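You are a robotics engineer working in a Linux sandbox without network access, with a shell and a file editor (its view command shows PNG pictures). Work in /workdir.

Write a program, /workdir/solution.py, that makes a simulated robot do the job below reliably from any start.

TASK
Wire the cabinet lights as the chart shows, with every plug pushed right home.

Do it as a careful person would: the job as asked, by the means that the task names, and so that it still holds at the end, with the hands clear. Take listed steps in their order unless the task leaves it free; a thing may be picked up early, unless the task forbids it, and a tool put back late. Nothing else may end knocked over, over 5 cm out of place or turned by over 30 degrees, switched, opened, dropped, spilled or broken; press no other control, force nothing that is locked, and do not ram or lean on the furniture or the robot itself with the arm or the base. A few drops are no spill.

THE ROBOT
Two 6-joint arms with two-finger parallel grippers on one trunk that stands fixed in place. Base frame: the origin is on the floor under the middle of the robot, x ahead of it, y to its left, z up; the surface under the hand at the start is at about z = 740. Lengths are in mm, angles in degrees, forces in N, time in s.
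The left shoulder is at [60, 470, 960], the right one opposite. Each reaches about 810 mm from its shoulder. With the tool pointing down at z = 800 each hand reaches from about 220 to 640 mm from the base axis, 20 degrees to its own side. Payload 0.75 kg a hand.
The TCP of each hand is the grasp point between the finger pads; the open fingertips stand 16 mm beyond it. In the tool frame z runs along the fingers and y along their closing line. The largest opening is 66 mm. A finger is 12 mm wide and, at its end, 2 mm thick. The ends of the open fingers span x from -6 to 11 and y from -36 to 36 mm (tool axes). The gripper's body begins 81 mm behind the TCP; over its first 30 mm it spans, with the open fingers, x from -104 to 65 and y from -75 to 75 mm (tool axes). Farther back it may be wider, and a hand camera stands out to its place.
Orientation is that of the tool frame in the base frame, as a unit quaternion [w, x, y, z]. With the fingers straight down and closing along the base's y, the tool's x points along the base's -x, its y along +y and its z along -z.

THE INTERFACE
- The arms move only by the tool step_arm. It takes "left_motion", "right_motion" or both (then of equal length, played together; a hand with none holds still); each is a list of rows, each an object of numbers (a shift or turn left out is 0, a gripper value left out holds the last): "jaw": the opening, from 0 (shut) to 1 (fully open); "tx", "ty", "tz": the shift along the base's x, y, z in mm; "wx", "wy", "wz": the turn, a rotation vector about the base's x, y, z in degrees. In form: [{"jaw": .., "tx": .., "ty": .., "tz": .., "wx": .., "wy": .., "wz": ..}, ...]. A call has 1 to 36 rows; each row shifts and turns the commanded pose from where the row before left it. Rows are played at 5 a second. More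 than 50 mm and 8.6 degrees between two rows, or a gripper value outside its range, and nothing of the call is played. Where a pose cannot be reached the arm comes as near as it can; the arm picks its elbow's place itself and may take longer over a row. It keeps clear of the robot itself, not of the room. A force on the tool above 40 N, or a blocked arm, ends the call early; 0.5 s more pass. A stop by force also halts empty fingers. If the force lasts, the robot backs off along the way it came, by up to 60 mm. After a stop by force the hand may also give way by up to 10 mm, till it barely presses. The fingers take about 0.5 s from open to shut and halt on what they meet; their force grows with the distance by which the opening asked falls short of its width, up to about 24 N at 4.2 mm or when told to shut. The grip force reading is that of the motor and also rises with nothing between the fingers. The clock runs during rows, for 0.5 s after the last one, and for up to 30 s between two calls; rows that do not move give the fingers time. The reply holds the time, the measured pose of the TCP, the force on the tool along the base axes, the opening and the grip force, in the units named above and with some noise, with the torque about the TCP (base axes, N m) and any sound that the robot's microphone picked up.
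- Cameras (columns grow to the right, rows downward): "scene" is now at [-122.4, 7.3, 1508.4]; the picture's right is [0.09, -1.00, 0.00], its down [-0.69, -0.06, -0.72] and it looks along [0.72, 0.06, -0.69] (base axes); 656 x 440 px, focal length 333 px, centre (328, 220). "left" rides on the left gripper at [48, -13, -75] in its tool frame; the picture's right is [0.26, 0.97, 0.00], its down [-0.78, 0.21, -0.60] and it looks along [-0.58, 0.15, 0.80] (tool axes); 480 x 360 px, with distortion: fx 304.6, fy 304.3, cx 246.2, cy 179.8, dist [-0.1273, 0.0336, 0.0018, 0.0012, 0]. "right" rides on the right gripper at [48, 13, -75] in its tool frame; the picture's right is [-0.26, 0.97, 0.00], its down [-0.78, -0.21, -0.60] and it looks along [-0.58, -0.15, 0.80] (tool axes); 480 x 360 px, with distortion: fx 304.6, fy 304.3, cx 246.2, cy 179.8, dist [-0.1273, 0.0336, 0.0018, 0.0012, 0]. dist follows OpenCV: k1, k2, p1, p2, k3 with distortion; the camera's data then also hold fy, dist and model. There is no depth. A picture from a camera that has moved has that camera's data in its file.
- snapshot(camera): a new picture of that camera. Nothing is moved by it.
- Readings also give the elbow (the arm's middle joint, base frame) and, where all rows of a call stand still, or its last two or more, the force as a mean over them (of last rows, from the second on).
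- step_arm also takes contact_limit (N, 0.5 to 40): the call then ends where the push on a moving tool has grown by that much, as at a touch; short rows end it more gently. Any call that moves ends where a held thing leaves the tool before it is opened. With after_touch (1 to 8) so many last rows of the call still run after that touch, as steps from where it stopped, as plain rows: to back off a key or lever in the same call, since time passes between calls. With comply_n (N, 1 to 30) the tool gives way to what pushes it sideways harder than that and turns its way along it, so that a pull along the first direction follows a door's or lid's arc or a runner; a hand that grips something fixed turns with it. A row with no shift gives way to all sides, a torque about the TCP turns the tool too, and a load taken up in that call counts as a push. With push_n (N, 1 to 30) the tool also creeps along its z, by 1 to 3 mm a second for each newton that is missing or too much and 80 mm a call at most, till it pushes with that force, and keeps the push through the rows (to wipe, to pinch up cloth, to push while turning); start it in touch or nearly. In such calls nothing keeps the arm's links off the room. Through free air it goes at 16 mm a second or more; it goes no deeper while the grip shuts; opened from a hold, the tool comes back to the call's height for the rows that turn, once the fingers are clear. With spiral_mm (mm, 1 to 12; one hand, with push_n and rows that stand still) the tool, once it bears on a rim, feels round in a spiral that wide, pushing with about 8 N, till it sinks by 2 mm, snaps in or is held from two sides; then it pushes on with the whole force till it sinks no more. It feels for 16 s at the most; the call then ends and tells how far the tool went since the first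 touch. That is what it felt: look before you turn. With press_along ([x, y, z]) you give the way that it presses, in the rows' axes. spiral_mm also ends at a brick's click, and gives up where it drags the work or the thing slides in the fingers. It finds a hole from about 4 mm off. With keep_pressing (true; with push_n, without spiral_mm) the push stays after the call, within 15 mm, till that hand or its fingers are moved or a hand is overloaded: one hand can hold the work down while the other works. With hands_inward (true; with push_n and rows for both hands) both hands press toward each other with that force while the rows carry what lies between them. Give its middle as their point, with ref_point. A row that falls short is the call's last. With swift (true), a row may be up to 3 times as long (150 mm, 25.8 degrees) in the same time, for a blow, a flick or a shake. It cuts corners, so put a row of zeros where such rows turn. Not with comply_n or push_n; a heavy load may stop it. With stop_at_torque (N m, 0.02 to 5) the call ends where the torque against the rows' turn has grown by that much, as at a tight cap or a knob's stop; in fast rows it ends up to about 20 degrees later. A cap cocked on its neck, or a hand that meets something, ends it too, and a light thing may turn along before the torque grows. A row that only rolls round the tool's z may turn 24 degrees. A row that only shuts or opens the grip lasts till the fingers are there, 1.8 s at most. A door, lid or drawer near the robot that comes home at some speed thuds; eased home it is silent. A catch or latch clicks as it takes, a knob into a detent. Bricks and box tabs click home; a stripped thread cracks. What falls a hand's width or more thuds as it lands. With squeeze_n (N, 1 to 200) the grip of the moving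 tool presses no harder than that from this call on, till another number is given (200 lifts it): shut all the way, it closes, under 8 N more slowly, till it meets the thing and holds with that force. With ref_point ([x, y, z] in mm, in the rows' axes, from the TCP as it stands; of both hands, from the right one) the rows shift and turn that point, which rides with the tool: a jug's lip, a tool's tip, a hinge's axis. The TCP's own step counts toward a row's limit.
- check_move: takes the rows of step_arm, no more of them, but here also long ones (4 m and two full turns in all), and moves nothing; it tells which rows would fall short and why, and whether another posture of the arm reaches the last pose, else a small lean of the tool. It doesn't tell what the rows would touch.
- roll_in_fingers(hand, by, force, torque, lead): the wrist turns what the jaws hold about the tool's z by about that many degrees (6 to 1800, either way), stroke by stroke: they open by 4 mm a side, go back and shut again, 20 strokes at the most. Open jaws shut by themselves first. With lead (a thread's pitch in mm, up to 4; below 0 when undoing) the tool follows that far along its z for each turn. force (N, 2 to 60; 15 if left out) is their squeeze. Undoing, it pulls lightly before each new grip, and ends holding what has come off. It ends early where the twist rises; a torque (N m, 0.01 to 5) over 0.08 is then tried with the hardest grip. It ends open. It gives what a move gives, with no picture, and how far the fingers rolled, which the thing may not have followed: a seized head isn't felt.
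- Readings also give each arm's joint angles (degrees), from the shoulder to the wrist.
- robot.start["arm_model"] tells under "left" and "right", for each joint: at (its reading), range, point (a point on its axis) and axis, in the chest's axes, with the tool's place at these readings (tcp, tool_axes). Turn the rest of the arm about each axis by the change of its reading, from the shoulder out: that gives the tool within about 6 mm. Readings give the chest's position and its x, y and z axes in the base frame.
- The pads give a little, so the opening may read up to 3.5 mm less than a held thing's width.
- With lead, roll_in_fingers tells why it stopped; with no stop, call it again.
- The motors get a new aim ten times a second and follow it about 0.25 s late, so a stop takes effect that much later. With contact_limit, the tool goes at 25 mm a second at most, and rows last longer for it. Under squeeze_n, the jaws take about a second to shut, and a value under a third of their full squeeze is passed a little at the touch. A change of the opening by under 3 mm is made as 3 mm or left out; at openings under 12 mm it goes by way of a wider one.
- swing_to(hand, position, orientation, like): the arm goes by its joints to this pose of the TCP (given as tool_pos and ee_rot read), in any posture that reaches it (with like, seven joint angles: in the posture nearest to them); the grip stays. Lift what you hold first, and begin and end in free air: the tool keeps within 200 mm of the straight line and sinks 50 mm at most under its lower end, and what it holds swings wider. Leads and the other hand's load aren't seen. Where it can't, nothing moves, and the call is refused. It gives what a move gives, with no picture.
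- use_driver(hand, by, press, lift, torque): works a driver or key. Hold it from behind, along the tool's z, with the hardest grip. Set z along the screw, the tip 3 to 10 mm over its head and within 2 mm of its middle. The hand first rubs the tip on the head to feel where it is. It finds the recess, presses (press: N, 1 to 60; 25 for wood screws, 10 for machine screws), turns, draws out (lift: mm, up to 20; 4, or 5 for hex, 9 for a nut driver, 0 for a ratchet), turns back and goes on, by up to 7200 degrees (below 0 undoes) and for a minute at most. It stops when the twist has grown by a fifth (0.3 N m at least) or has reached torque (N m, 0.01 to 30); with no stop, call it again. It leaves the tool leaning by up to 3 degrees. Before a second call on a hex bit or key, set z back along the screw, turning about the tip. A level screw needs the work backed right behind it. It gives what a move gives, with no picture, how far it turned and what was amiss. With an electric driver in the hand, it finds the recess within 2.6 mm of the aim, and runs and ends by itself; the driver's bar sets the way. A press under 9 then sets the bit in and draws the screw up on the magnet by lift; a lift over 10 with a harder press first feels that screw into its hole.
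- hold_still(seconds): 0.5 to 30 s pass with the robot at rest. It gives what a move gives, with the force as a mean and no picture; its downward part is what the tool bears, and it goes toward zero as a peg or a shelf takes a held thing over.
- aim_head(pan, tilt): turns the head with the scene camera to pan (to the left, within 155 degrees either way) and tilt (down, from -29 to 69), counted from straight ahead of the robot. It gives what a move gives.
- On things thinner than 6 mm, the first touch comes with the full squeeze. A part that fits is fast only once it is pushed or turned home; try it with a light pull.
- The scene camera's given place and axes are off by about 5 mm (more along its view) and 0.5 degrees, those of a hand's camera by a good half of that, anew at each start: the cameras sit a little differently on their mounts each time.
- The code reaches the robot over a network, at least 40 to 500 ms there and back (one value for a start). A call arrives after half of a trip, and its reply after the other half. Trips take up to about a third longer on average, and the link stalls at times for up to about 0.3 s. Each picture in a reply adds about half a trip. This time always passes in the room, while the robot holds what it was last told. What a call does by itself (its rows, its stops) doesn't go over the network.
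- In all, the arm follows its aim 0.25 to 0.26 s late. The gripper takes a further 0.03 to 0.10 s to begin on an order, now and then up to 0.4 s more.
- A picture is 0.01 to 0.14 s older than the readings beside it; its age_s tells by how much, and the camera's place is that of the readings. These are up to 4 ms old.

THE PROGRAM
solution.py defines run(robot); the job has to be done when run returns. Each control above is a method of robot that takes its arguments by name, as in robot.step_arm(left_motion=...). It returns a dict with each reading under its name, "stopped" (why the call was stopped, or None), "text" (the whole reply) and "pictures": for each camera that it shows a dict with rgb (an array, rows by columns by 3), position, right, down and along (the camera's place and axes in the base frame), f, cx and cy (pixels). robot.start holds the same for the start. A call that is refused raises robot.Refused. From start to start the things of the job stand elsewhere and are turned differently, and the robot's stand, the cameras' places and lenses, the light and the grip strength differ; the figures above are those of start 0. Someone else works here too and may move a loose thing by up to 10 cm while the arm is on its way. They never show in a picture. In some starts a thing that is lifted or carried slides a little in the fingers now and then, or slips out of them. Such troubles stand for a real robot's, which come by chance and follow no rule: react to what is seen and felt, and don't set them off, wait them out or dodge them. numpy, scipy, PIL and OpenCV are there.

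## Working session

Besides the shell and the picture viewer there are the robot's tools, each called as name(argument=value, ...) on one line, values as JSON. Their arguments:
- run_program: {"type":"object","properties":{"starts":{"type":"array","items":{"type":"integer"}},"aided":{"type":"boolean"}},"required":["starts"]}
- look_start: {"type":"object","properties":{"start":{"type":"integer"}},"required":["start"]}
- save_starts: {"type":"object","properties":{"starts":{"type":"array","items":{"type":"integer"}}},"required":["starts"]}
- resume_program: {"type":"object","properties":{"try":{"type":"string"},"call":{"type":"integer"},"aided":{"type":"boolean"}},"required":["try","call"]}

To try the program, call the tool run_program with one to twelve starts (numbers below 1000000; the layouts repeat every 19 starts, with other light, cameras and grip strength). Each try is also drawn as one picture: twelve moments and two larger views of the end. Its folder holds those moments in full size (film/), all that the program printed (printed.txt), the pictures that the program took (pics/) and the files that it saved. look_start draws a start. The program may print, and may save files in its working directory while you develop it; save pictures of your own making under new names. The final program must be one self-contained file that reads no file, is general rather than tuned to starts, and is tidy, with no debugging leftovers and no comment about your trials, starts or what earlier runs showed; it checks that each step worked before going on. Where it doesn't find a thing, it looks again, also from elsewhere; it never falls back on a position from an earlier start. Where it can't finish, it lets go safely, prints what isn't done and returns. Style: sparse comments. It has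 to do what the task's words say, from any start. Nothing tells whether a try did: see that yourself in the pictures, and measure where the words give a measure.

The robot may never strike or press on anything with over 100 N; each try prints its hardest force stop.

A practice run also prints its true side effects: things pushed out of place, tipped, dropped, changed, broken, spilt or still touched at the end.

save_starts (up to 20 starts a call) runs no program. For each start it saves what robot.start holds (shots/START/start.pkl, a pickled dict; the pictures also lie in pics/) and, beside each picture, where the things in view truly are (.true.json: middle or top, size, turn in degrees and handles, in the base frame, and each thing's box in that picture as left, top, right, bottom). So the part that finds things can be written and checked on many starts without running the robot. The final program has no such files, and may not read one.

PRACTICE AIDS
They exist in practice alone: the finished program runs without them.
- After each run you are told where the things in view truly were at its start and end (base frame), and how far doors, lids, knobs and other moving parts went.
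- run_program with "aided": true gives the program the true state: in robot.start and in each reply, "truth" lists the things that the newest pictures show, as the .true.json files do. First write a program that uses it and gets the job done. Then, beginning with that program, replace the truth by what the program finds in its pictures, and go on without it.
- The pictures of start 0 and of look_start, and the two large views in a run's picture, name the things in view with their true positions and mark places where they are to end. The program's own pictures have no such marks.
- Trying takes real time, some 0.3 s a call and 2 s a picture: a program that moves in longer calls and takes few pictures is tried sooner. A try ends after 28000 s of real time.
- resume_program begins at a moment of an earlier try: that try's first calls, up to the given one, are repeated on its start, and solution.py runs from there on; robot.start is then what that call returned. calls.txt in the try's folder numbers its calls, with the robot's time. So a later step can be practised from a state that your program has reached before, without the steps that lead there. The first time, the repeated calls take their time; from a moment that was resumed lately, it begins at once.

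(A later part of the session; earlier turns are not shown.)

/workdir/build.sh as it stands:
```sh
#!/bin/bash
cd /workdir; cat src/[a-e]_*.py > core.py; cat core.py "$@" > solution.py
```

```bash
cd /workdir && sed -n 320,388p src/e_task.py; cat devhook.py; cat ev.py
```

```text
        return [plug for plug in find_plugs(self.overlook(self.nearer_arm(y), 50, y), kind, 0.0) if self.is_loose(plug)]

    def find(self, kind, sockets, wired):
        """The plug to take next and its socket. The more doubtful the best find, the longer it looks on."""
        plugs = [] if wired else self.neighbours(kind)
        for count, view in enumerate(self.views_around(*self.lead_seen)):
            for level in (0.0, BOX_HEIGHT, TABLE_Z):
                plugs = distinct(plugs + [plug for plug in find_plugs(view, kind, level) if self.is_loose(plug)])
                options = [(self.second_end(plug, plugs, wired), sockets[0]) if wired else self.first_end(plug, plugs, sockets)
                           for plug in plugs]
                costs = [cost + unlikeliness(plug) for plug, (cost, _) in zip(plugs, options)]
                if min(costs, default=np.inf) < min(90 + 30 * count, 420):
                    chosen = plugs[np.argmin(costs)]
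                    if not wired:
                        self.strangers = [plug.pose for plug in plugs if plug is not chosen and not linked(plug, chosen)]
                    return chosen.pose, options[np.argmin(costs)][1]
        self.duds, self.strangers = [], []
        raise Trouble(f"no loose {kind} plug is to be seen")

    def grasp(self, arm, kind, lying, wanted):
        approach = best_grasp(arm, lying, wanted, REACH + 5)[1] @ pose(-55 * Z)
        arm.travel(arm.within_reach(approach), CLEAR_Z, opening=36)
        self.duds.append(lying)
        for lift, doubt in ((20, 9), (4, 4)):
            view = arm.look()
            arm.fix(view)
            lying = measure(view, kind, lying, doubt)
            cost, hand = best_grasp(arm, lying, wanted, REACH + 8)
            if cost == np.inf:
                raise Trouble("the plug is out of reach")
            arm.settle(hand @ pose(-lift * Z), 2.0, 28 if fouling(hand, 28) < 2 else 20)
        self.duds.pop()
        if fingertip_height(hand) < ground(*carry(hand, HEEL)[:2]) + 2:
            arm.press(-Z, 3, 6)
            if arm.pose[2, 3] > hand[2, 3] + 4:
                arm.press(-Z, 7, 6)
        else:
            arm.settle(hand, 2.0)
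        self.close_on(arm, kind, lying)

    def close_on(self, arm, kind, lying):
        arm.jaws(0, 4)
        self.grip = Grip(arm, kind, lying)
        self.grip.first_look(abs(dip(lying)) < 1)

    def release(self, arm):
        self.grip = None
        arm.jaws(25, 3)
        arm.move(arm.pose @ pose(-45 * Z))

    def set_down(self, socket):
        """Lay the held plug behind the boxes, near where it lay, and where a hand can take it to the socket."""
        grip, arm = self.grip, self.grip.arm
        x, y, _ = grip.lying[:3, 3]
        tilt = max(grip.pitch - 40, 0)

        def hand_over(place):
            return grip.hand_for(nudged(place, np.r_[0, 0, 5 + 0.6 * tilt, 0, 0, 0]) @ pose(rotation=turn(tilt * Y)))

        def cost(place):
            repeats = sum(distance(place, earlier) < 25 for earlier in self.laid)
            return (distance(place, grip.lying) + abs(place[1, 3] - y) + 100 * repeats
                    + 6 * max(self.plan(place, socket)[0], 10) + 20 * max(arm.stretch(hand_over(place)) - REACH, 0))

        lie = turn(np.clip(heading(grip.lying), -25, 25) * Z)
        place = min((pose((along, across, BODY_WIDTH / 2), lie) for along in np.arange(max(x, 130), 124, -20)
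                     for across in np.clip(y + np.arange(-120, 121, 30), PANEL_Y[0] + 40, PANEL_Y[1] - 40)), key=cost)
        self.lead_seen = place[:2, 3]
        self.laid.append(place)


import pickle,sys,time
np.set_printoptions(precision=1,suppress=True,linewidth=220)
_T=open('trace.txt','w')
_S={'n':0,'t':0,'truth':None,'all':{}}
def _tr(*a): print(f"[{_S['n']} {_S['t']:.0f}]",*a,file=_T,flush=True)
def _org(t):
    for x in t:
        if x['name']=='light panel': b=x['centre'];_S['org']=np.array([b[0]-63,b[1]+10,758.])
class _Log:
    def __init__(s, r):
        s._r = r; s.start = r.start; s.Refused = r.Refused; s._f = open('log.pkl', 'wb')
        pickle.dump(('start', {}, r.start), s._f)
    def __getattr__(s, name):
        def call(**k):
            o = getattr(s._r, name)(**k);_S['n']+=1;_S['t']=o.get('time_s',_S['t'])
            pickle.dump((name, k, o), s._f); s._f.flush()
            if name=='snapshot' and o.get('truth'): _S['truth']=o['truth'];_org(o['truth'])
            if name=='step_arm':
                x=[l for l in o['text'].split('\n') if not l.startswith(('left_','right_','left joints','right joints','chest','head ','time','stops so'))]
                h='left' if 'left_motion' in k else 'right'
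                if 'push_n' in k: _tr('   press',h,k['push_n'],o[h+'_tool_pos'],o.get(h+'_mean force'),*x)
                elif x: _tr('   !!',h,*x)
            return o
        return call
def _wrap(cls,name,after):
    f=getattr(cls,name)
    def g(s,*a,**k):
        try: r=f(s,*a,**k)
        except Trouble as e: _tr(name,'TROUBLE',e);raise
        after(s,r,*a,**k);return r
    setattr(cls,name,g)
def _p(P): return f'{P[:3,3]} h{heading(P):.0f} d{dip(P):.0f}'
def _true(kind,P):
    T=_S['truth']
    if not T or 'org' not in _S: return ''
    c=carry(P,(PINS[kind][1]/2-5,0,0));L=[(np.array(t['centre'])-_S['org'],t) for t in T if t['name']==kind+' plug']
    if not L: return ''
    q,t=min(L,key=lambda q:np.linalg.norm(q[0]-c))
    return f"| err {c-q} true d{90-t['tilt']}"
_V=open('views.pkl','wb')
def _keep(tag,kind,what,view):
    pickle.dump((_S['n'],tag,kind,what,view.camera,np.packbits(view.clear>0.5)),_V);_V.flush()
_fp=find_plugs
def find_plugs(view,kind,level):
    P=_fp(view,kind,level);_tr('plugs',level,*[f'{_p(p.pose)} {p.share:.2f} {len(p.cable)} {[j for j,q in enumerate(P) if q is not p and joins(p,q)]};' for p in P])
    _keep('find',kind,(level,[tuple(p) for p in P]),view);return P
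_fit=fit_plug
def fit_plug(view,kind,guess,doubt,reach,hops=0,roll=0.0):
    r=_fit(view,kind,guess,doubt,reach,hops,roll)
    who=sys._getframe(1).f_code.co_name
    if who in ('measure','fit'):
        _tr('      fit',offset(guess,r[0]),f'{r[1]:.2f}');_keep(who,kind,(guess,r[0],r[1]),view)
    return r
_me=measure
def measure(view,kind,guess,doubt):
    r=_me(view,kind,guess,doubt);_tr('  measure',_p(r),_true(kind,r));return r
_fx=Arm.fix
def _fix(s,v,wide=False):
    p=s.pose;r=_fx(s,v,wide);_tr('      fix',s.side,'wide'*wide,r,offset(p,s.pose));_keep('fix',s.side,r,v);return r
Arm.fix=_fix
_wrap(Arm,'settle',lambda s,r,g,*a,**k:_tr('      settle',offset(g,s.pose)))
_wrap(Job,'find',lambda s,r,*a:_tr('FIND',a,_p(r[0]),r[1]))
_wrap(Job,'depth_in',lambda s,r,v,so:(_tr('depth',so,r),_keep('depth',so,r,v)))
_wrap(Job,'grasp',lambda s,r,arm,kind,*a:_tr('grasp',arm.side,'r%.0f'%np.degrees(np.arcsin(arm.pose[2,1])),arm.opening,'p%.0f'%np.degrees(np.arcsin(s.grip.held[2,0])),'share %.2f'%s.grip.share,s.grip.held[:3,3],_p(s.grip.pose),_true(kind,s.grip.pose)))
_wrap(Grip,'look',lambda s,r,*a,**k:_tr('    look',r,'%.2f'%s.share,'held',s.held[:3,3],'tip',carry(s.pose,pin_tip(s.kind)),f'h{heading(s.pose):.0f} d{dip(s.pose):.0f}',_true(s.kind,s.pose)))
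_wrap(Grip,'touches_face',lambda s,r,*a:_tr('  TOUCH scale %.3f'%s.scale,carry(s.pose,pin_tip(s.kind))))
for _n in ('carry_over','hold_panel','enter','set_down','regain_sight','let_go','follow_panel','secure','inspect','overlook','start_over'):
    _wrap(Job,_n,lambda s,r,*a,_n=_n,**k:_n=='overlook' or _tr(_n,'done'))
_wrap(Job,'push_home',lambda s,r,so,*a:_tr('HOME' if so in s.home else 'NOT HOME',so))
_wrap(Arm,'add_force',lambda s,r,f:_tr('     shove',s.drag-s.force,s.pose[:3,3],'p%.1f'%np.degrees(np.arcsin(s.pose[0,2]))))
_wrap(Arm,'glide',lambda s,r,f:_tr('   drag',s.drag))
_wrap(Job,'level_plug',lambda s,r,so,p:_tr('LEVEL',p,'p%.0f'%s.grip.pitch,'share %.2f'%s.grip.share,s.grip.held[:3,3],_p(s.grip.pose),_true(s.grip.kind,s.grip.pose)))
_wrap(Job,'connect',lambda s,r,*a:None)
_run=run
def run(robot):
    t=robot.start.get('truth');t0=time.time()
    if t: _org(t)
    _run(_Log(robot))
    _tr('END real',round(time.time()-t0),'cpu',round(time.process_time()))
import re,sys
for run in sys.argv[1:]:
    print('\n==',run,end='')
    last=None
    for l in open(f'runs/{run}/trace.txt'):
        n=l.split()[0][1:]
        m=re.search(r"FIND \('(\w)\w+', \[(.*?)\], (.*?)\) \[(.*?)\] h(\S+) d(\S+) (.*)",l)
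        if m:
            x,y,z=map(float,m[4].split());so=m[7].replace('splitter ','s').replace('lamp ','l').replace('switch ','w').replace('driver ','d')
            print(('\n' if so!=last else ' ;')+f" {n}:{'1' if m[3]=='None' else '2'}({x:.0f},{y:.0f} h{m[5]}{' d'+m[6] if abs(int(m[6]))>3 else ''})>{so}",end='');last=so
        m=re.search(r"grasp (\w)\w+ (\S+) \S+ (p\S+)",l)
        if m: print(f' {m[1]}{m[3]}'+(m[2] if m[2][0]=='r' and abs(int(m[2][1:]))>4 else ''),end='')
        m=re.search(r'LEVEL \S+ (p\S+)',l)
        if m: print(' L'+m[1],end='')
        if 'start_over done' in l: print(' OVER',end='')
        if 'set_down done' in l: print(' down',end='')
        m=re.search(r'\] (\w+) TROUBLE (.*)',l)
        if m and m[1] not in('connect',): print(f' !{n}:{m[1]}:{m[2][4:24]}',end='')
        if re.search(r'\] HOME',l): print(' HOME',end='')
        if 'NOT HOME' in l: print(f' {n}:nothome',end='')
        if 'passed its limit' in l: print(' F',end='')
        if 'inspect done' in l: print(f' {n}:INSP',end='')
print()
```

```bash
cd /workdir && cat src/d_find.py
```

```text
Plug = namedtuple("Plug", "kind pose share cable")
SHADE_RANGE = {"black": (0.5, 1.15), "white": (0.0, 0.7)}

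PLUG_TOP = [(x, y, BODY_WIDTH / 2) for x in range(-10, 11) for y in (-3, 0, 3)]


def ground(x, y):
    """The height of what a plug would lie on."""
    on_panel = (x > PANEL_X[0]) & (x < PANEL_X[1]) & (y > PANEL_Y[0]) & (y < PANEL_Y[1])
    height = np.where(on_panel, 0.0, TABLE_Z)
    for middle, width, _ in BOXES.values():
        height = np.where((x > 0) & (x < BOX_DEPTH) & (abs(y - middle) < width / 2), BOX_HEIGHT, height)
    return height


def panel_colour(view):
    xs = np.r_[np.arange(PANEL_X[0], -20, 3), np.arange(BOX_DEPTH + 20, PANEL_X[1], 3)]
    image, seen = view.flatten(xs, np.arange(*PANEL_Y, 3), 0.0)
    if seen.sum() < 100:
        raise Trouble("the panel is not in view")
    return np.median(image[seen], axis=0)


def lead_coloured(kind, ratio):
    """Whether colours, given as ratios to the panel's, could be those of such a lead."""
    red, green, blue = np.moveaxis(ratio, -1, 0)
    neutral = (red > 0.9 * green) & (red < 1.3 * green) & (blue > 0.85 * green) & (blue < 1.25 * green)
    return neutral & (green < 0.6 if kind == "black" else (red > 0.95) & (red > 1.025 * green))


class Level:
    """A level of the view as a map in mm, on which leads of one colour stand out bright."""

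    def __init__(self, view, kind, z):
        self.kind, self.xs, self.ys = kind, np.arange(-220.0, 285), np.arange(-430.0, 430)
        image, self.seen = view.flatten(self.xs, self.ys, z)
        ratio = np.where(self.seen[..., None], image / panel_colour(view), 1.0).astype(np.float32)
        ratio = cv2.GaussianBlur(ratio, (0, 0), 0.8)
        self.shade = (np.log(ratio + 0.08) @ PLUG_TINT[kind]).astype(np.float32)
        self.coloured = cv2.blur(lead_coloured(kind, ratio).astype(np.float32), (3, 3))

    def at(self, image, points):
        return sample(image, (points - [self.xs[0], self.ys[0]])[..., ::-1])

    def likely_plugs(self):
        """Places and headings where the map looks like a plug's body with its boot, best first."""
        shade, responses = np.clip(self.shade, *SHADE_RANGE[self.kind]), []
        yaws, (u, v) = np.arange(0, 360, 10), np.mgrid[-32:33, -32:33]
        for angle in np.radians(yaws):
            x, y = u * np.cos(angle) + v * np.sin(angle), abs(v * np.cos(angle) - u * np.sin(angle))
            inside = (abs(x) < 13) & (y < 6.5) | (x < 0) & (x > -27) & (y < 3.5)
            around = (abs(x) < 24) & (y < 15) & ((y > 9) | (x > 16))
            responses.append(cv2.filter2D(shade, -1, inside / inside.sum() - around / around.sum()))
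        best = np.max(responses, axis=0) * cv2.blur(self.coloured, (9, 9))
        rows, columns = np.nonzero((best == cv2.dilate(best, np.ones((15, 15)))) & (best > 0.08))
        turns = yaws[np.array(responses)[:, rows, columns].argmax(0)]
        return np.column_stack([self.xs[rows], self.ys[columns], turns])[np.argsort(-best[rows, columns])]

    def ridge(self, points, angles):
        along = np.stack([np.cos(angles), np.sin(angles)], -1)
        across = along[..., ::-1] * [-1, 1]
        middle, left, right = (sum(self.at(self.shade, points + side * across + step * along) for step in (-2, 0, 2)) / 3
                               for side in (0, 5, -5))
        contrast = np.clip(np.minimum(middle - left, middle - right) / 0.3, 0, 1)
        return contrast * (0.3 + 0.7 * self.at(self.coloured, points))

    def follow(self, plug):
        """The likeliest course of the plug's cable, in steps of 4 mm, up to where it is lost."""
        points = carry(plug, [(-BODY_LENGTH / 2 - BOOT_LENGTH + 2, side, 0) for side in range(-3, 4)])[:, :2]
        angles, scores = np.full(len(points), np.radians(heading(plug) + 180)), np.zeros(len(points))
        paths, bends = points[:, None], np.linspace(-0.3, 0.3, 7)
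        best, best_score = paths[0, :0], 0.0
        for _ in range(int(CABLE_LENGTH / 4) + 3):
            angles = (angles[:, None] + bends).ravel()
            parents = np.repeat(np.arange(len(points)), len(bends))
            points = points[parents] + 4 * np.column_stack([np.cos(angles), np.sin(angles)])
            scores = (scores[:, None] - 3 * bends ** 2).ravel() + self.ridge(points, angles) - 0.25
            order = np.argsort(-scores)
            cells = np.rint(np.c_[points / 1.5, angles / 0.15])[order]
            keep = order[np.sort(np.unique(cells, axis=0, return_index=True)[1])[:150]]
            paths = np.concatenate([paths[parents[keep]], points[keep, None]], 1)
            points, angles, scores = points[keep], angles[keep], scores[keep]
            if scores[0] > best_score:
                best, best_score = paths[0], scores[0]
            if scores[0] < best_score - 3:
                break
        return best


def behind_box(view, points):
    ray = points[:, None] + unit(view.camera[:3, 3] - points)[:, None] * np.array([-1.0, 4, 10, 20])[:, None]
    return ((ground(ray[..., 0], ray[..., 1]) == BOX_HEIGHT) & (ray[..., 2] < BOX_HEIGHT - 5)).any(1)


def fit_plug(view, kind, guess, doubt, reach, hops=0, roll=0.0):
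    """Fit a plug that may be off the guess by this much along and about its own axes; each hop tries other turns."""
    free, to_camera = np.flatnonzero(doubt), inverse(view.camera)
    spread, rolled = np.array(doubt, float)[free], turn(roll * X)

    def place(values):
        step = np.eye(6)[:, free] @ values
        return to_camera @ guess @ pose(step[:3], turn(step[3:]) @ rolled)

    def outline_at(placed):
        outline = plug_outline(kind, placed)
        return subset(outline, ~behind_box(view, carry(view.camera @ placed, outline.point)))

    def merit(fit):
        return fit.share * min(1.0, fit.support / 25) - 0.015 * ((fit.values / spread) ** 2).sum()

    prior = np.diag(spread ** 2)
    best = fit_outline(view, outline_at, place, prior, reach)
    turns = [size * spread * (free == axis) for axis in (3, 4, 5) if doubt[axis] > 3
             for size in ((-1.5, -0.7, 0.7, 1.5) if axis == 4 else (-1, 1))]
    for _ in range(hops):
        rival = max((fit_outline(view, outline_at, place, prior, reach, best.values + step) for step in turns), key=merit)
        if merit(rival) < merit(best) + 0.01:
            break
        best = rival
    return view.camera @ place(best.values) @ pose(rotation=rolled.T), best.share * min(1.0, best.support / 25)


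def along_ray(view, plug, scale):
    eye = view.camera[:3, 3]
    return pose(eye + scale * (plug[:3, 3] - eye), plug[:3, :3])


def ray_scale(view, plug, z):
    """The factor on the plug's distance from the camera that puts it at height z."""
    return (view.camera[2, 3] - z) / (view.camera[2, 3] - plug[2, 3])


def colour_ratios(view, points):
    pixels = view.project(points)
    return sample(view.rgb, pixels) * view.shows(pixels)[:, None] / panel_colour(view)


def body_coloured(view, kind, plug):
    return lead_coloured(kind, colour_ratios(view, carry(plug, PLUG_TOP))).mean() > 0.6


def plug_coloured(view, kind, plug):
    """Whether body and boot have the lead's colour all over, and a black plug's pin is bright."""
    top = colour_ratios(view, carry(plug, PLUG_TOP))
    boot = colour_ratios(view, carry(plug, [(x, y, 2) for x in range(-24, -16) for y in (-1, 0, 1)]))
    pin = colour_ratios(view, carry(plug, [(x, 0, 1) for x in range(22, 40)]))
    if kind == "black":
        return min(lead_coloured(kind, top).mean(), lead_coloured(kind, boot).mean(), (pin[:, 1] > 0.65).mean()) > 0.6
    unlettered = np.percentile(top[:, 1], 8) > 0.7 * np.percentile(top[:, 1], 80)
    return unlettered and lead_coloured(kind, top).mean() > 0.7 and np.median(boot[:, 0]) > 0.9


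def sunk(plug):
    """Whether the plug would lie inside a box."""
    x, y, z = carry(plug, [(x, y, 0) for x in (-10, 0, 10) for y in (-3, 3)]).T
    return (z < ground(x, y) - 9).any()


def fit_loose(view, kind, x, y, z, yaw):
    """The plug, flat or tilted, that best fits at about this place and heading."""
    fits = [fit_plug(view, kind, pose((x, y, z), turn((yaw + swing) * Z)), (10, 10, 0, 0, 0, 10), 5)
            for swing in (0, -12, 12)]
    flat, share = max(fits, key=lambda fit: fit[1])
    if 0.35 < share < 0.8:
        tilted = fit_plug(view, kind, flat, (10, 10, 8, 10, 16, 8), 4, hops=2)
        if tilted[1] > share + 0.12:
            return tilted
    return flat, share


def find_plugs(view, kind, level):
    """The plugs of this colour that lie on this level, each with the course of its cable."""
    spots, cables, found = Level(view, kind, level + 8).likely_plugs(), Level(view, kind, level + 4), []
    on_level = np.any([ground(spots[:, 0] + step, spots[:, 1]) == level for step in (-20, 0, 20)], axis=0)
    for x, y, yaw in spots[on_level][:12]:
        for about in (0, 180):
            plug, share = fit_loose(view, kind, x, y, level + BODY_WIDTH / 2, yaw + about)
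            if share > 0.5 and not sunk(plug) and plug_coloured(view, kind, plug):
                flat = along_ray(view, plug, ray_scale(view, plug, level + BODY_WIDTH / 2))
                found.append(Plug(kind, plug, share, cables.follow(flat)))
    return distinct([plug for plug in found if len(plug.cable) >= 3])


def distinct(found):
    """Of plugs found at one place, the one seen best, with the longest cable seen there."""
    plugs = []
    for plug in sorted(found, key=lambda plug: -plug.share - 0.02 * min(len(plug.cable), 10)):
        if all(distance(plug.pose, other.pose) > 24 for other in plugs):
            alike = [other.cable for other in found if distance(plug.pose, other.pose) < 8 and other.pose[:3, 0] @ plug.pose[:3, 0] > 0.9]
            plugs.append(plug._replace(cable=max(alike, key=len)))
    return plugs


def distance(first, second):
    return np.linalg.norm(first[:2, 3] - second[:2, 3])


def dip(plug):
    """How far the pin points below the level."""
    return -np.degrees(np.arcsin(plug[2, 0]))


def joins(plug, other):
    """Whether the plug's cable runs into the other plug's boot."""
    boot = carry(other.pose, (-BODY_LENGTH / 2 - BOOT_LENGTH - 8, 0, 0))[:2]
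    return len(plug.cable) > 50 and np.linalg.norm(plug.cable[50:] - boot, axis=1).min() < 7
```

```bash
cd /workdir && ./build.sh devhook.py && python -c "import ast;ast.parse(open('solution.py').read())" && cp -r src src_v5
```

```text
(no output)
```

run_program(starts=[95,96,97,98,99,101,104,106,108,109,112,113], aided=true)

```text
start 95: the program ran to its end; ended at 889 s after 658 calls; force stops 0; side effects: none; picture: runs/019_start95/film.png
truly, at the start (base frame, mm): black lead middle [463.0, 350.0, 761.0]; black plug middle [562.0, 390.0, 764.0], turned -90.0 degrees; black plug middle [562.0, 310.0, 764.0], turned -90.0 degrees; black lead middle [463.0, 205.0, 761.0]; black plug middle [562.0, 245.0, 764.0], turned -90.0 degrees; black plug middle [562.0, 165.0, 764.0], turned -90.0 degrees; white lead middle [463.0, 60.0, 761.0]; white plug middle [554.0, 100.0, 764.0], turned -90.0 degrees; white plug middle [554.0, 20.0, 764.0], turned -90.0 degrees; white lead middle [463.0, -85.0, 761.0]; white plug middle [554.0, -45.0, 764.0], turned -90.0 degrees; white plug middle [554.0, -125.0, 764.0], turned -90.0 degrees; white lead middle [463.0, -230.0, 761.0]; white plug middle [554.0, -190.0, 764.0], turned -90.0 degrees; white plug middle [554.0, -270.0, 764.0], turned -90.0 degrees; orange t-shirt middle [438.0, 598.0, 784.0], its own corners (two of the hem, then the upper outer ends) [[430.0, 692.0, 743.0], [456.0, 588.0, 742.0], [309.0, 679.0, 752.0], [497.0, 667.0, 741.0]], the middle of its top edge [406.0, 488.0, 745.0], 12% lying open
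truly, at the end (base frame, mm): black lead middle [306.0, 272.0, 789.0]; black plug middle [338.0, 321.0, 771.0], turned 90.0 degrees; black plug middle [337.0, 243.0, 771.0], turned -90.0 degrees; black lead middle [292.0, 127.0, 774.0]; black plug middle [338.0, 209.0, 771.0], turned 89.0 degrees; black plug middle [338.0, 47.0, 771.0], turned -90.0 degrees; white lead middle [328.0, 54.0, 782.0]; white plug middle [330.0, 131.0, 771.0], turned 90.0 degrees; white plug middle [330.0, 13.0, 771.0], turned -90.0 degrees; white lead middle [269.0, -95.0, 777.0]; white plug middle [330.0, -21.0, 771.0], turned -85.0 degrees; white plug middle [329.0, -139.0, 771.0], turned -90.0 degrees; white lead middle [247.0, -154.0, 769.0]; white plug middle [329.0, -55.0, 771.0], turned -90.0 degrees; white plug middle [329.0, -239.0, 771.0], turned -90.0 degrees; rubber mallet middle [590.0, -523.0, 889.0], turned 90.0 degrees
All plugs are home.

start 96: the program ran to its end; ended at 1243 s after 887 calls; force stops 1, the hardest at 45 N; side effects: none; picture: runs/019_start96/film.png
truly, at the start (base frame, mm): black lead middle [413.0, 300.0, 761.0]; black plug middle [512.0, 340.0, 764.0], turned -90.0 degrees; black plug middle [512.0, 260.0, 764.0], turned -90.0 degrees; black lead middle [413.0, 155.0, 761.0]; black plug middle [512.0, 195.0, 764.0], turned -90.0 degrees; black plug middle [512.0, 115.0, 764.0], turned -90.0 degrees; white lead middle [413.0, 10.0, 761.0]; white plug middle [504.0, 50.0, 764.0], turned -90.0 degrees; white plug middle [504.0, -30.0, 764.0], turned -90.0 degrees; white lead middle [413.0, -135.0, 761.0]; white plug middle [504.0, -95.0, 764.0], turned -90.0 degrees; white plug middle [504.0, -175.0, 764.0], turned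 -90.0 degrees; white lead middle [413.0, -280.0, 761.0]; white plug middle [504.0, -240.0, 764.0], turned -90.0 degrees; white plug middle [504.0, -320.0, 764.0], turned -90.0 degrees; light panel middle [353.0, 10.0, 762.0], turned -90.0 degrees
truly, at the end (base frame, mm): black lead middle [257.0, 221.0, 788.0]; black plug middle [289.0, 271.0, 771.0], turned 90.0 degrees; black plug middle [289.0, 193.0, 771.0], turned -90.0 degrees; black lead middle [195.0, 84.0, 763.0]; black plug middle [289.0, 158.0, 771.0], turned -90.0 degrees; black plug middle [289.0, -3.0, 771.0], turned -90.0 degrees; white lead middle [263.0, 54.0, 779.0]; white plug middle [280.0, -37.0, 771.0], turned -90.0 degrees; white plug middle [281.0, 81.0, 771.0], turned 90.0 degrees; white lead middle [190.0, -133.0, 763.0]; white plug middle [281.0, -71.0, 771.0], turned -90.0 degrees; white plug middle [280.0, -189.0, 771.0], turned -90.0 degrees; white lead middle [196.0, -199.0, 765.0]; white plug middle [280.0, -106.0, 771.0], turned -89.0 degrees; white plug middle [280.0, -289.0, 771.0], turned -91.0 degrees; rubber mallet middle [540.0, -573.0, 889.0], turned 90.0 degrees
the plug is held at a bad angle
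the left hand was stopped on its way
the left hand was stopped on its way
All plugs are home.

start 97: the program ran to its end; ended at 1604 s after 995 calls; force stops 0; side effects: none; picture: runs/019_start97/film.png
truly, at the start (base frame, mm): black lead middle [413.0, 350.0, 761.0]; black plug middle [512.0, 390.0, 764.0], turned -90.0 degrees; black plug middle [512.0, 310.0, 764.0], turned -90.0 degrees; black lead middle [413.0, 205.0, 761.0]; black plug middle [512.0, 245.0, 764.0], turned -90.0 degrees; black plug middle [512.0, 165.0, 764.0], turned -90.0 degrees; white lead middle [413.0, 60.0, 761.0]; white plug middle [504.0, 100.0, 764.0], turned -90.0 degrees; white plug middle [504.0, 20.0, 764.0], turned -90.0 degrees; white lead middle [413.0, -85.0, 761.0]; white plug middle [504.0, -45.0, 764.0], turned -90.0 degrees; white plug middle [504.0, -125.0, 764.0], turned -90.0 degrees; white lead middle [413.0, -230.0, 761.0]; white plug middle [504.0, -190.0, 764.0], turned -90.0 degrees; white plug middle [504.0, -270.0, 764.0], turned -90.0 degrees; light panel middle [353.0, 60.0, 762.0], turned -90.0 degrees
truly, at the end (base frame, mm): black lead middle [259.0, 271.0, 790.0]; black plug middle [287.0, 321.0, 771.0], turned 90.0 degrees; black plug middle [286.0, 242.0, 771.0], turned -90.0 degrees; black lead middle [206.0, 143.0, 769.0]; black plug middle [288.0, 209.0, 771.0], turned -90.0 degrees; black plug middle [288.0, 47.0, 771.0], turned -90.0 degrees; white lead middle [267.0, 78.0, 798.0]; white plug middle [279.0, 131.0, 771.0], turned -90.0 degrees; white plug middle [280.0, 13.0, 771.0], turned 90.0 degrees; white lead middle [189.0, -83.0, 764.0]; white plug middle [280.0, -21.0, 771.0], turned -90.0 degrees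; white plug middle [280.0, -139.0, 771.0], turned -90.0 degrees; white lead middle [195.0, -150.0, 765.0]; white plug middle [279.0, -56.0, 771.0], turned -89.0 degrees; white plug middle [279.0, -239.0, 771.0], turned -91.0 degrees; rubber mallet middle [540.0, -523.0, 889.0], turned 90.0 degrees
the plug is not where it was
the plug is not where it was
the plug is not where it was
the plug is not where it was
no loose black plug is to be seen
no loose black plug is to be seen
the left hand was stopped on its way
All plugs are home.

start 98: the program ran to its end; ended at 1168 s after 711 calls; force stops 1, the hardest at 46 N; side effects: none; picture: runs/019_start98/film.png
truly, at the start (base frame, mm): black lead middle [413.0, 250.0, 761.0]; black plug middle [512.0, 290.0, 764.0], turned -90.0 degrees; black plug middle [512.0, 210.0, 764.0], turned -90.0 degrees; black lead middle [413.0, 105.0, 761.0]; black plug middle [512.0, 145.0, 764.0], turned -90.0 degrees; black plug middle [512.0, 65.0, 764.0], turned -90.0 degrees; white lead middle [413.0, -40.0, 761.0]; white plug middle [504.0, 0.0, 764.0], turned -90.0 degrees; white plug middle [504.0, -80.0, 764.0], turned -90.0 degrees; white lead middle [413.0, -185.0, 761.0]; white plug middle [504.0, -145.0, 764.0], turned -90.0 degrees; white plug middle [504.0, -225.0, 764.0], turned -90.0 degrees; white lead middle [413.0, -330.0, 761.0]; white plug middle [504.0, -290.0, 764.0], turned -90.0 degrees; white plug middle [504.0, -370.0, 764.0], turned -90.0 degrees; light panel middle [353.0, -40.0, 762.0], turned -90.0 degrees
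truly, at the end (base frame, mm): black lead middle [256.0, 171.0, 788.0]; black plug middle [288.0, 220.0, 771.0], turned 90.0 degrees; black plug middle [288.0, 142.0, 771.0], turned -90.0 degrees; black lead middle [262.0, 16.0, 794.0]; black plug middle [288.0, 108.0, 771.0], turned 90.0 degrees; black plug middle [287.0, -54.0, 771.0], turned -90.0 degrees; white lead middle [264.0, -48.0, 770.0]; white plug middle [279.0, 30.0, 771.0], turned -90.0 degrees; white plug middle [279.0, -88.0, 771.0], turned 90.0 degrees; white lead middle [192.0, -187.0, 764.0]; white plug middle [279.0, -122.0, 771.0], turned -90.0 degrees; white plug middle [279.0, -240.0, 771.0], turned -90.0 degrees; white lead middle [195.0, -250.0, 765.0]; white plug middle [279.0, -156.0, 771.0], turned -90.0 degrees; white plug middle [278.0, -340.0, 771.0], turned -90.0 degrees; orange t-shirt middle [387.0, 498.0, 784.0], its own corners (two of the hem, then the upper outer ends) [[379.0, 592.0, 743.0], [406.0, 488.0, 742.0], [259.0, 579.0, 752.0], [447.0, 567.0, 741.0]], the middle of its top edge [356.0, 388.0, 745.0], 12% lying open
the plug is held at a bad angle
All plugs are home.

start 99: the program ran to its end; ended at 1017 s after 709 calls; force stops 0; side effects: none; picture: runs/019_start99/film.png
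truly, at the start (base frame, mm): black lead middle [463.0, 400.0, 761.0]; black plug middle [562.0, 440.0, 764.0], turned -90.0 degrees; black plug middle [562.0, 360.0, 764.0], turned -90.0 degrees; black lead middle [463.0, 255.0, 761.0]; black plug middle [562.0, 295.0, 764.0], turned -90.0 degrees; black plug middle [562.0, 215.0, 764.0], turned -90.0 degrees; white lead middle [463.0, 110.0, 761.0]; white plug middle [554.0, 150.0, 764.0], turned -90.0 degrees; white plug middle [554.0, 70.0, 764.0], turned -90.0 degrees; white lead middle [463.0, -35.0, 761.0]; white plug middle [554.0, 5.0, 764.0], turned -90.0 degrees; white plug middle [554.0, -75.0, 764.0], turned -90.0 degrees; white lead middle [463.0, -180.0, 761.0]; white plug middle [554.0, -140.0, 764.0], turned -90.0 degrees; white plug middle [554.0, -220.0, 764.0], turned -90.0 degrees; light panel middle [403.0, 110.0, 762.0], turned -90.0 degrees
truly, at the end (base frame, mm): black lead middle [305.0, 322.0, 788.0]; black plug middle [338.0, 371.0, 771.0], turned 90.0 degrees; black plug middle [337.0, 293.0, 771.0], turned -90.0 degrees; black lead middle [293.0, 163.0, 770.0]; black plug middle [337.0, 260.0, 771.0], turned 89.0 degrees; black plug middle [337.0, 97.0, 771.0], turned -90.0 degrees; white lead middle [302.0, 90.0, 773.0]; white plug middle [329.0, 182.0, 771.0], turned 90.0 degrees; white plug middle [328.0, 64.0, 771.0], turned -90.0 degrees; white lead middle [272.0, -35.0, 790.0]; white plug middle [329.0, 29.0, 771.0], turned -91.0 degrees; white plug middle [328.0, -89.0, 771.0], turned -89.0 degrees; white lead middle [279.0, -103.0, 766.0]; white plug middle [329.0, -4.0, 771.0], turned -91.0 degrees; white plug middle [328.0, -188.0, 771.0], turned -90.0 degrees;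 rubber mallet middle [590.0, -473.0, 889.0], turned 90.0 degrees
the plug is not where it was
All plugs are home.

start 101: the program ran to its end; ended at 1055 s after 808 calls; force stops 0; side effects: none; picture: runs/019_start101/film.png
truly, at the start (base frame, mm): black lead middle [502.0, 263.0, 761.0]; black plug middle [601.0, 304.0, 764.0], turned -90.0 degrees; black plug middle [601.0, 224.0, 764.0], turned -90.0 degrees; black lead middle [503.0, 118.0, 761.0]; black plug middle [601.0, 159.0, 764.0], turned -90.0 degrees; black plug middle [602.0, 79.0, 764.0], turned -90.0 degrees; white lead middle [503.0, -27.0, 761.0]; white plug middle [594.0, 14.0, 764.0], turned -90.0 degrees; white lead middle [504.0, -172.0, 761.0]; white plug middle [595.0, -131.0, 764.0], turned -90.0 degrees; white plug middle [595.0, -211.0, 764.0], turned -90.0 degrees; white lead middle [505.0, -317.0, 761.0]; white plug middle [596.0, -276.0, 764.0], turned -90.0 degrees; white plug middle [596.0, -356.0, 764.0], turned -90.0 degrees; light panel middle [443.0, -27.0, 762.0], turned -90.0 degrees
truly, at the end (base frame, mm): black lead middle [342.0, 183.0, 788.0]; black plug middle [375.0, 233.0, 771.0], turned 90.0 degrees; black plug middle [376.0, 155.0, 771.0], turned -90.0 degrees; black lead middle [292.0, 62.0, 763.0]; black plug middle [375.0, 121.0, 771.0], turned -90.0 degrees; black plug middle [377.0, -41.0, 771.0], turned -90.0 degrees; white lead middle [281.0, -26.0, 765.0]; white plug middle [369.0, -75.0, 771.0], turned 91.0 degrees; white plug middle [369.0, 43.0, 771.0], turned 96.0 degrees; white lead middle [316.0, -153.0, 774.0]; white plug middle [370.0, -227.0, 771.0], turned -95.0 degrees; white lead middle [287.0, -239.0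, 767.0]; white plug middle [369.0, -143.0, 771.0], turned -89.0 degrees; white plug middle [370.0, -327.0, 771.0], turned -90.0 degrees; orange t-shirt middle [488.0, 498.0, 784.0], its own corners (two of the hem, then the upper outer ends) [[480.0, 592.0, 743.0], [506.0, 488.0, 742.0], [359.0, 579.0, 752.0], [547.0, 567.0, 741.0]], the middle of its top edge [456.0, 388.0, 745.0], 12% lying open; rubber mallet middle [640.0, -623.0, 889.0], turned 90.0 degrees
the plug is not where it was
the plug is held at a bad angle
the plug is held at a bad angle
All plugs are home.

start 104: the program ran to its end; ended at 925 s after 705 calls; force stops 0; side effects: none; picture: runs/019_start104/film.png
truly, at the start (base frame, mm): black lead middle [513.0, 300.0, 761.0]; black plug middle [612.0, 340.0, 764.0], turned -90.0 degrees; black plug middle [612.0, 260.0, 764.0], turned -90.0 degrees; black lead middle [513.0, 155.0, 761.0]; black plug middle [612.0, 195.0, 764.0], turned -90.0 degrees; black plug middle [612.0, 115.0, 764.0], turned -90.0 degrees; white lead middle [513.0, 10.0, 761.0]; white plug middle [604.0, 50.0, 764.0], turned -90.0 degrees; white plug middle [604.0, -30.0, 764.0], turned -90.0 degrees; white lead middle [513.0, -135.0, 761.0]; white plug middle [604.0, -95.0, 764.0], turned -90.0 degrees; white plug middle [604.0, -175.0, 764.0], turned -90.0 degrees; white lead middle [513.0, -280.0, 761.0]; white plug middle [604.0, -240.0, 764.0], turned -90.0 degrees; white plug middle [604.0, -320.0, 764.0], turned -90.0 degrees; light panel middle [453.0, 10.0, 762.0], turned -90.0 degrees
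truly, at the end (base frame, mm): black lead middle [357.0, 220.0, 787.0]; black plug middle [387.0, 270.0, 771.0], turned 90.0 degrees; black plug middle [386.0, 192.0, 771.0], turned -90.0 degrees; black lead middle [299.0, 96.0, 763.0]; black plug middle [387.0, 158.0, 771.0], turned -90.0 degrees; black plug middle [387.0, -4.0, 771.0], turned -90.0 degrees; white lead middle [345.0, 39.0, 790.0]; white plug middle [380.0, 80.0, 771.0], turned -90.0 degrees; white plug middle [380.0, -38.0, 771.0], turned -90.0 degrees; white lead middle [315.0, -132.0, 773.0]; white plug middle [379.0, -72.0, 771.0], turned -86.0 degrees; white plug middle [380.0, -190.0, 771.0], turned -90.0 degrees; white lead middle [297.0, -200.0, 767.0]; white plug middle [380.0, -106.0, 771.0], turned -89.0 degrees; white plug middle [381.0, -290.0, 771.0], turned -90.0 degrees; orange t-shirt middle [488.0, 548.0, 784.0], its own corners (two of the hem, then the upper outer ends) [[480.0, 642.0, 743.0], [506.0, 538.0, 742.0], [359.0, 629.0, 752.0], [547.0, 617.0, 741.0]], the middle of its top edge [456.0, 438.0, 745.0], 12% lying open
All plugs are home.

start 106: the program ran to its end; ended at 876 s after 673 calls; force stops 0; side effects: none; picture: runs/019_start106/film.png
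truly, at the start (base frame, mm): black lead middle [463.0, 300.0, 761.0]; black plug middle [562.0, 340.0, 764.0], turned -90.0 degrees; black plug middle [562.0, 260.0, 764.0], turned -90.0 degrees; black lead middle [463.0, 155.0, 761.0]; black plug middle [562.0, 195.0, 764.0], turned -90.0 degrees; black plug middle [562.0, 115.0, 764.0], turned -90.0 degrees; white lead middle [463.0, 10.0, 761.0]; white plug middle [554.0, 50.0, 764.0], turned -90.0 degrees; white plug middle [554.0, -30.0, 764.0], turned -90.0 degrees; white lead middle [463.0, -135.0, 761.0]; white plug middle [554.0, -95.0, 764.0], turned -90.0 degrees; white plug middle [554.0, -175.0, 764.0], turned -90.0 degrees; white lead middle [463.0, -280.0, 761.0]; white plug middle [554.0, -240.0, 764.0], turned -90.0 degrees; white plug middle [554.0, -320.0, 764.0], turned -90.0 degrees; light panel middle [403.0, 10.0, 762.0], turned -90.0 degrees
truly, at the end (base frame, mm): black lead middle [305.0, 221.0, 788.0]; black plug middle [338.0, 270.0, 771.0], turned 90.0 degrees; black plug middle [337.0, 192.0, 771.0], turned -90.0 degrees; black lead middle [251.0, 99.0, 763.0]; black plug middle [337.0, 158.0, 771.0], turned -90.0 degrees; black plug middle [337.0, -4.0, 771.0], turned -90.0 degrees; white lead middle [277.0, 25.0, 793.0]; white plug middle [330.0, 80.0, 771.0], turned -90.0 degrees; white plug middle [330.0, -38.0, 771.0], turned -90.0 degrees; white lead middle [328.0, -112.0, 780.0]; white plug middle [330.0, -72.0, 771.0], turned -90.0 degrees; white plug middle [330.0, -190.0, 771.0], turned 90.0 degrees; white lead middle [246.0, -201.0, 763.0]; white plug middle [330.0, -106.0, 771.0], turned -90.0 degrees; white plug middle [329.0, -290.0, 771.0], turned -90.0 degrees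; orange t-shirt middle [438.0, 548.0, 784.0], its own corners (two of the hem, then the upper outer ends) [[430.0, 642.0, 743.0], [456.0, 538.0, 742.0], [309.0, 629.0, 752.0], [497.0, 617.0, 741.0]], the middle of its top edge [406.0, 438.0, 745.0], 12% lying open
All plugs are home.

start 108: the program ran to its end; ended at 1065 s after 709 calls; force stops 0; side effects: none; picture: runs/019_start108/film.png
truly, at the start (base frame, mm): black lead middle [513.0, 350.0, 761.0]; black plug middle [612.0, 390.0, 764.0], turned -90.0 degrees; black plug middle [612.0, 310.0, 764.0], turned -90.0 degrees; black lead middle [513.0, 205.0, 761.0]; black plug middle [612.0, 245.0, 764.0], turned -90.0 degrees; black plug middle [612.0, 165.0, 764.0], turned -90.0 degrees; white lead middle [513.0, 60.0, 761.0]; white plug middle [604.0, 100.0, 764.0], turned -90.0 degrees; white plug middle [604.0, 20.0, 764.0], turned -90.0 degrees; white lead middle [513.0, -85.0, 761.0]; white plug middle [604.0, -45.0, 764.0], turned -90.0 degrees; white plug middle [604.0, -125.0, 764.0], turned -90.0 degrees; white lead middle [513.0, -230.0, 761.0]; white plug middle [604.0, -190.0, 764.0], turned -90.0 degrees; white plug middle [604.0, -270.0, 764.0], turned -90.0 degrees; light panel middle [453.0, 60.0, 762.0], turned -90.0 degrees
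truly, at the end (base frame, mm): black lead middle [358.0, 272.0, 788.0]; black plug middle [388.0, 321.0, 771.0], turned 90.0 degrees; black plug middle [388.0, 243.0, 771.0], turned -90.0 degrees; black lead middle [300.0, 149.0, 764.0]; black plug middle [386.0, 209.0, 771.0], turned -90.0 degrees; black plug middle [387.0, 47.0, 771.0], turned -90.0 degrees; white lead middle [302.0, 52.0, 764.0]; white plug middle [379.0, 131.0, 771.0], turned -91.0 degrees; white plug middle [379.0, 13.0, 771.0], turned -90.0 degrees; white lead middle [363.0, -110.0, 783.0]; white plug middle [379.0, -21.0, 771.0], turned 90.0 degrees; white plug middle [379.0, -139.0, 771.0], turned -90.0 degrees; white lead middle [342.0, -166.0, 766.0]; white plug middle [379.0, -55.0, 771.0], turned -90.0 degrees; white plug middle [379.0, -239.0, 771.0], turned -90.0 degrees; orange t-shirt middle [488.0, 598.0, 784.0], its own corners (two of the hem, then the upper outer ends) [[480.0, 692.0, 743.0], [506.0, 588.0, 742.0], [359.0, 679.0, 752.0], [547.0, 667.0, 741.0]], the middle of its top edge [456.0, 488.0, 745.0], 12% lying open
All plugs are home.

start 109: the program ran to its end; ended at 2298 s after 1375 calls; force stops 5, the hardest at 49 N; side effects: none; picture: runs/019_start109/film.png
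truly, at the start (base frame, mm): black lead middle [510.0, 420.0, 761.0]; black plug middle [609.0, 460.0, 764.0], turned -90.0 degrees; black plug middle [609.0, 380.0, 764.0], turned -90.0 degrees; black lead middle [509.0, 275.0, 761.0]; black plug middle [608.0, 315.0, 764.0], turned -90.0 degrees; black plug middle [608.0, 235.0, 764.0], turned -90.0 degrees; white lead middle [508.0, 130.0, 761.0]; white plug middle [600.0, 170.0, 764.0], turned -90.0 degrees; white lead middle [508.0, -15.0, 761.0]; white plug middle [599.0, 25.0, 764.0], turned -90.0 degrees; white plug middle [598.0, -55.0, 764.0], turned -90.0 degrees; white lead middle [507.0, -160.0, 761.0]; white plug middle [598.0, -120.0, 764.0], turned -90.0 degrees; white plug middle [598.0, -200.0, 764.0], turned -90.0 degrees; light panel middle [448.0, 131.0, 762.0], turned -90.0 degrees; rubber mallet middle [640.0, -473.0, 889.0], turned 90.0 degrees
truly, at the end (base frame, mm): black lead middle [442.0, 226.0, 777.0]; black plug middle [485.0, 279.0, 771.0], turned 94.0 degrees; black plug middle [497.0, 117.0, 771.0], turned -85.0 degrees; black lead middle [416.0, 307.0, 781.0]; black plug middle [476.0, 390.0, 771.0], turned -85.0 degrees; black plug middle [462.0, 310.0, 769.0], turned -83.0 degrees; white lead middle [435.0, 133.0, 793.0]; white plug middle [483.0, 200.0, 771.0], turned -85.0 degrees; white plug middle [491.0, 83.0, 771.0], turned -86.0 degrees; white lead middle [483.0, -45.0, 771.0]; white plug middle [495.0, 49.0, 771.0], turned 95.0 degrees; white plug middle [504.0, -69.0, 771.0], turned 97.0 degrees; white lead middle [431.0, -100.0, 763.0]; white plug middle [497.0, 15.0, 771.0], turned -85.0 degrees; white plug middle [512.0, -168.0, 771.0], turned -86.0 degrees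; rubber mallet middle [640.0, -473.0, 889.0], turned 90.0 degrees
the left hand was stopped on its way
the right hand was stopped on its way
the plug is not where it was
the fingers do not hold the plug
the plug is not where it was
the plug is not where it was
the plug is not where it was
the plug is held at a bad angle
the fingers do not hold the plug
the plug is not where it was
the plug is not where it was
the plug is not where it was
the plug is not where it was
no loose black plug is to be seen
the plug is not where it was
the plug is not where it was
the plug is not where it was
the plug is not where it was
the plug is not where it was
no loose black plug is to be seen
the left hand was stopped on its way
Not plugged home: switch IN

start 112: the program ran to its end; ended at 1584 s after 935 calls; force stops 2, the hardest at 40 N; side effects: none; picture: runs/019_start112/film.png
truly, at the start (base frame, mm): black lead middle [513.0, 450.0, 761.0]; black plug middle [612.0, 490.0, 764.0], turned -90.0 degrees; black plug middle [612.0, 410.0, 764.0], turned -90.0 degrees; black lead middle [513.0, 305.0, 761.0]; black plug middle [612.0, 345.0, 764.0], turned -90.0 degrees; black plug middle [612.0, 265.0, 764.0], turned -90.0 degrees; white lead middle [513.0, 160.0, 761.0]; white plug middle [604.0, 200.0, 764.0], turned -90.0 degrees; white plug middle [604.0, 120.0, 764.0], turned -90.0 degrees; white lead middle [513.0, 15.0, 761.0]; white plug middle [604.0, 55.0, 764.0], turned -90.0 degrees; white plug middle [604.0, -25.0, 764.0], turned -90.0 degrees; white lead middle [513.0, -130.0, 761.0]; white plug middle [604.0, -90.0, 764.0], turned -90.0 degrees; white plug middle [604.0, -170.0, 764.0], turned -90.0 degrees; light panel middle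 [453.0, 160.0, 762.0], turned -90.0 degrees
truly, at the end (base frame, mm): black lead middle [378.0, 374.0, 789.0]; black plug middle [410.0, 425.0, 771.0], turned 92.0 degrees; black plug middle [411.0, 346.0, 771.0], turned -88.0 degrees; black lead middle [384.0, 221.0, 778.0]; black plug middle [413.0, 313.0, 771.0], turned 92.0 degrees; black plug middle [416.0, 150.0, 771.0], turned -88.0 degrees; white lead middle [371.0, 193.0, 790.0]; white plug middle [407.0, 234.0, 771.0], turned -89.0 degrees; white plug middle [410.0, 116.0, 771.0], turned -89.0 degrees; white lead middle [364.0, 27.0, 793.0]; white plug middle [411.0, 82.0, 771.0], turned -88.0 degrees; white plug middle [415.0, -36.0, 771.0], turned -89.0 degrees; white lead middle [442.0, -174.0, 762.0]; white plug middle [567.0, -117.0, 765.0], turned 127.0 degrees; white plug middle [417.0, -135.0, 771.0], turned -89.0 degrees; rubber mallet middle [640.0, -423.0, 889.0], turned 90.0 degrees
truly, parts that move: first rail dowel slides from 0 (shut) to 14 (open) mm: 0 at the start, 0 to 0 on the way, 0 at the end
Not plugged home: splitter C

start 113: the program ran to its end; ended at 2147 s after 1141 calls; force stops 1, the hardest at 40 N; side effects: none; picture: runs/019_start113/film.png
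truly, at the start (base frame, mm): black lead middle [513.0, 450.0, 761.0]; black plug middle [612.0, 490.0, 764.0], turned -90.0 degrees; black plug middle [612.0, 410.0, 764.0], turned -90.0 degrees; black lead middle [513.0, 305.0, 761.0]; black plug middle [612.0, 345.0, 764.0], turned -90.0 degrees; black plug middle [612.0, 265.0, 764.0], turned -90.0 degrees; white lead middle [513.0, 160.0, 761.0]; white plug middle [604.0, 200.0, 764.0], turned -90.0 degrees; white plug middle [604.0, 120.0, 764.0], turned -90.0 degrees; white lead middle [513.0, 15.0, 761.0]; white plug middle [604.0, 55.0, 764.0], turned -90.0 degrees; white plug middle [604.0, -25.0, 764.0], turned -90.0 degrees; white lead middle [513.0, -130.0, 761.0]; white plug middle [604.0, -90.0, 764.0], turned -90.0 degrees; white plug middle [604.0, -170.0, 764.0], turned -90.0 degrees; light panel middle [453.0, 160.0, 762.0], turned -90.0 degrees
truly, at the end (base frame, mm): black lead middle [355.0, 375.0, 786.0]; black plug middle [384.0, 424.0, 771.0], turned 90.0 degrees; black plug middle [385.0, 346.0, 771.0], turned -90.0 degrees; black lead middle [289.0, 234.0, 763.0]; black plug middle [384.0, 312.0, 771.0], turned -90.0 degrees; black plug middle [384.0, 150.0, 771.0], turned -90.0 degrees; white lead middle [324.0, 178.0, 791.0]; white plug middle [376.0, 234.0, 771.0], turned -90.0 degrees; white plug middle [377.0, 116.0, 771.0], turned -90.0 degrees; white lead middle [367.0, -5.0, 776.0]; white plug middle [377.0, 82.0, 771.0], turned 90.0 degrees; white plug middle [376.0, -36.0, 771.0], turned -90.0 degrees; white lead middle [437.0, -132.0, 769.0]; white plug middle [471.0, -8.0, 774.0], turned -125.0 degrees; white plug middle [377.0, -136.0, 771.0], turned -89.0 degrees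; rubber mallet middle [640.0, -423.0, 889.0], turned 90.0 degrees
the plug is not where it was
the plug is not where it was
the plug is not where it was
the plug is out of reach
no loose white plug is to be seen
the left hand was stopped on its way
the plug is not where it was
the plug is not where it was
the plug is not where it was
the plug is not where it was
Not plugged home: splitter C
```

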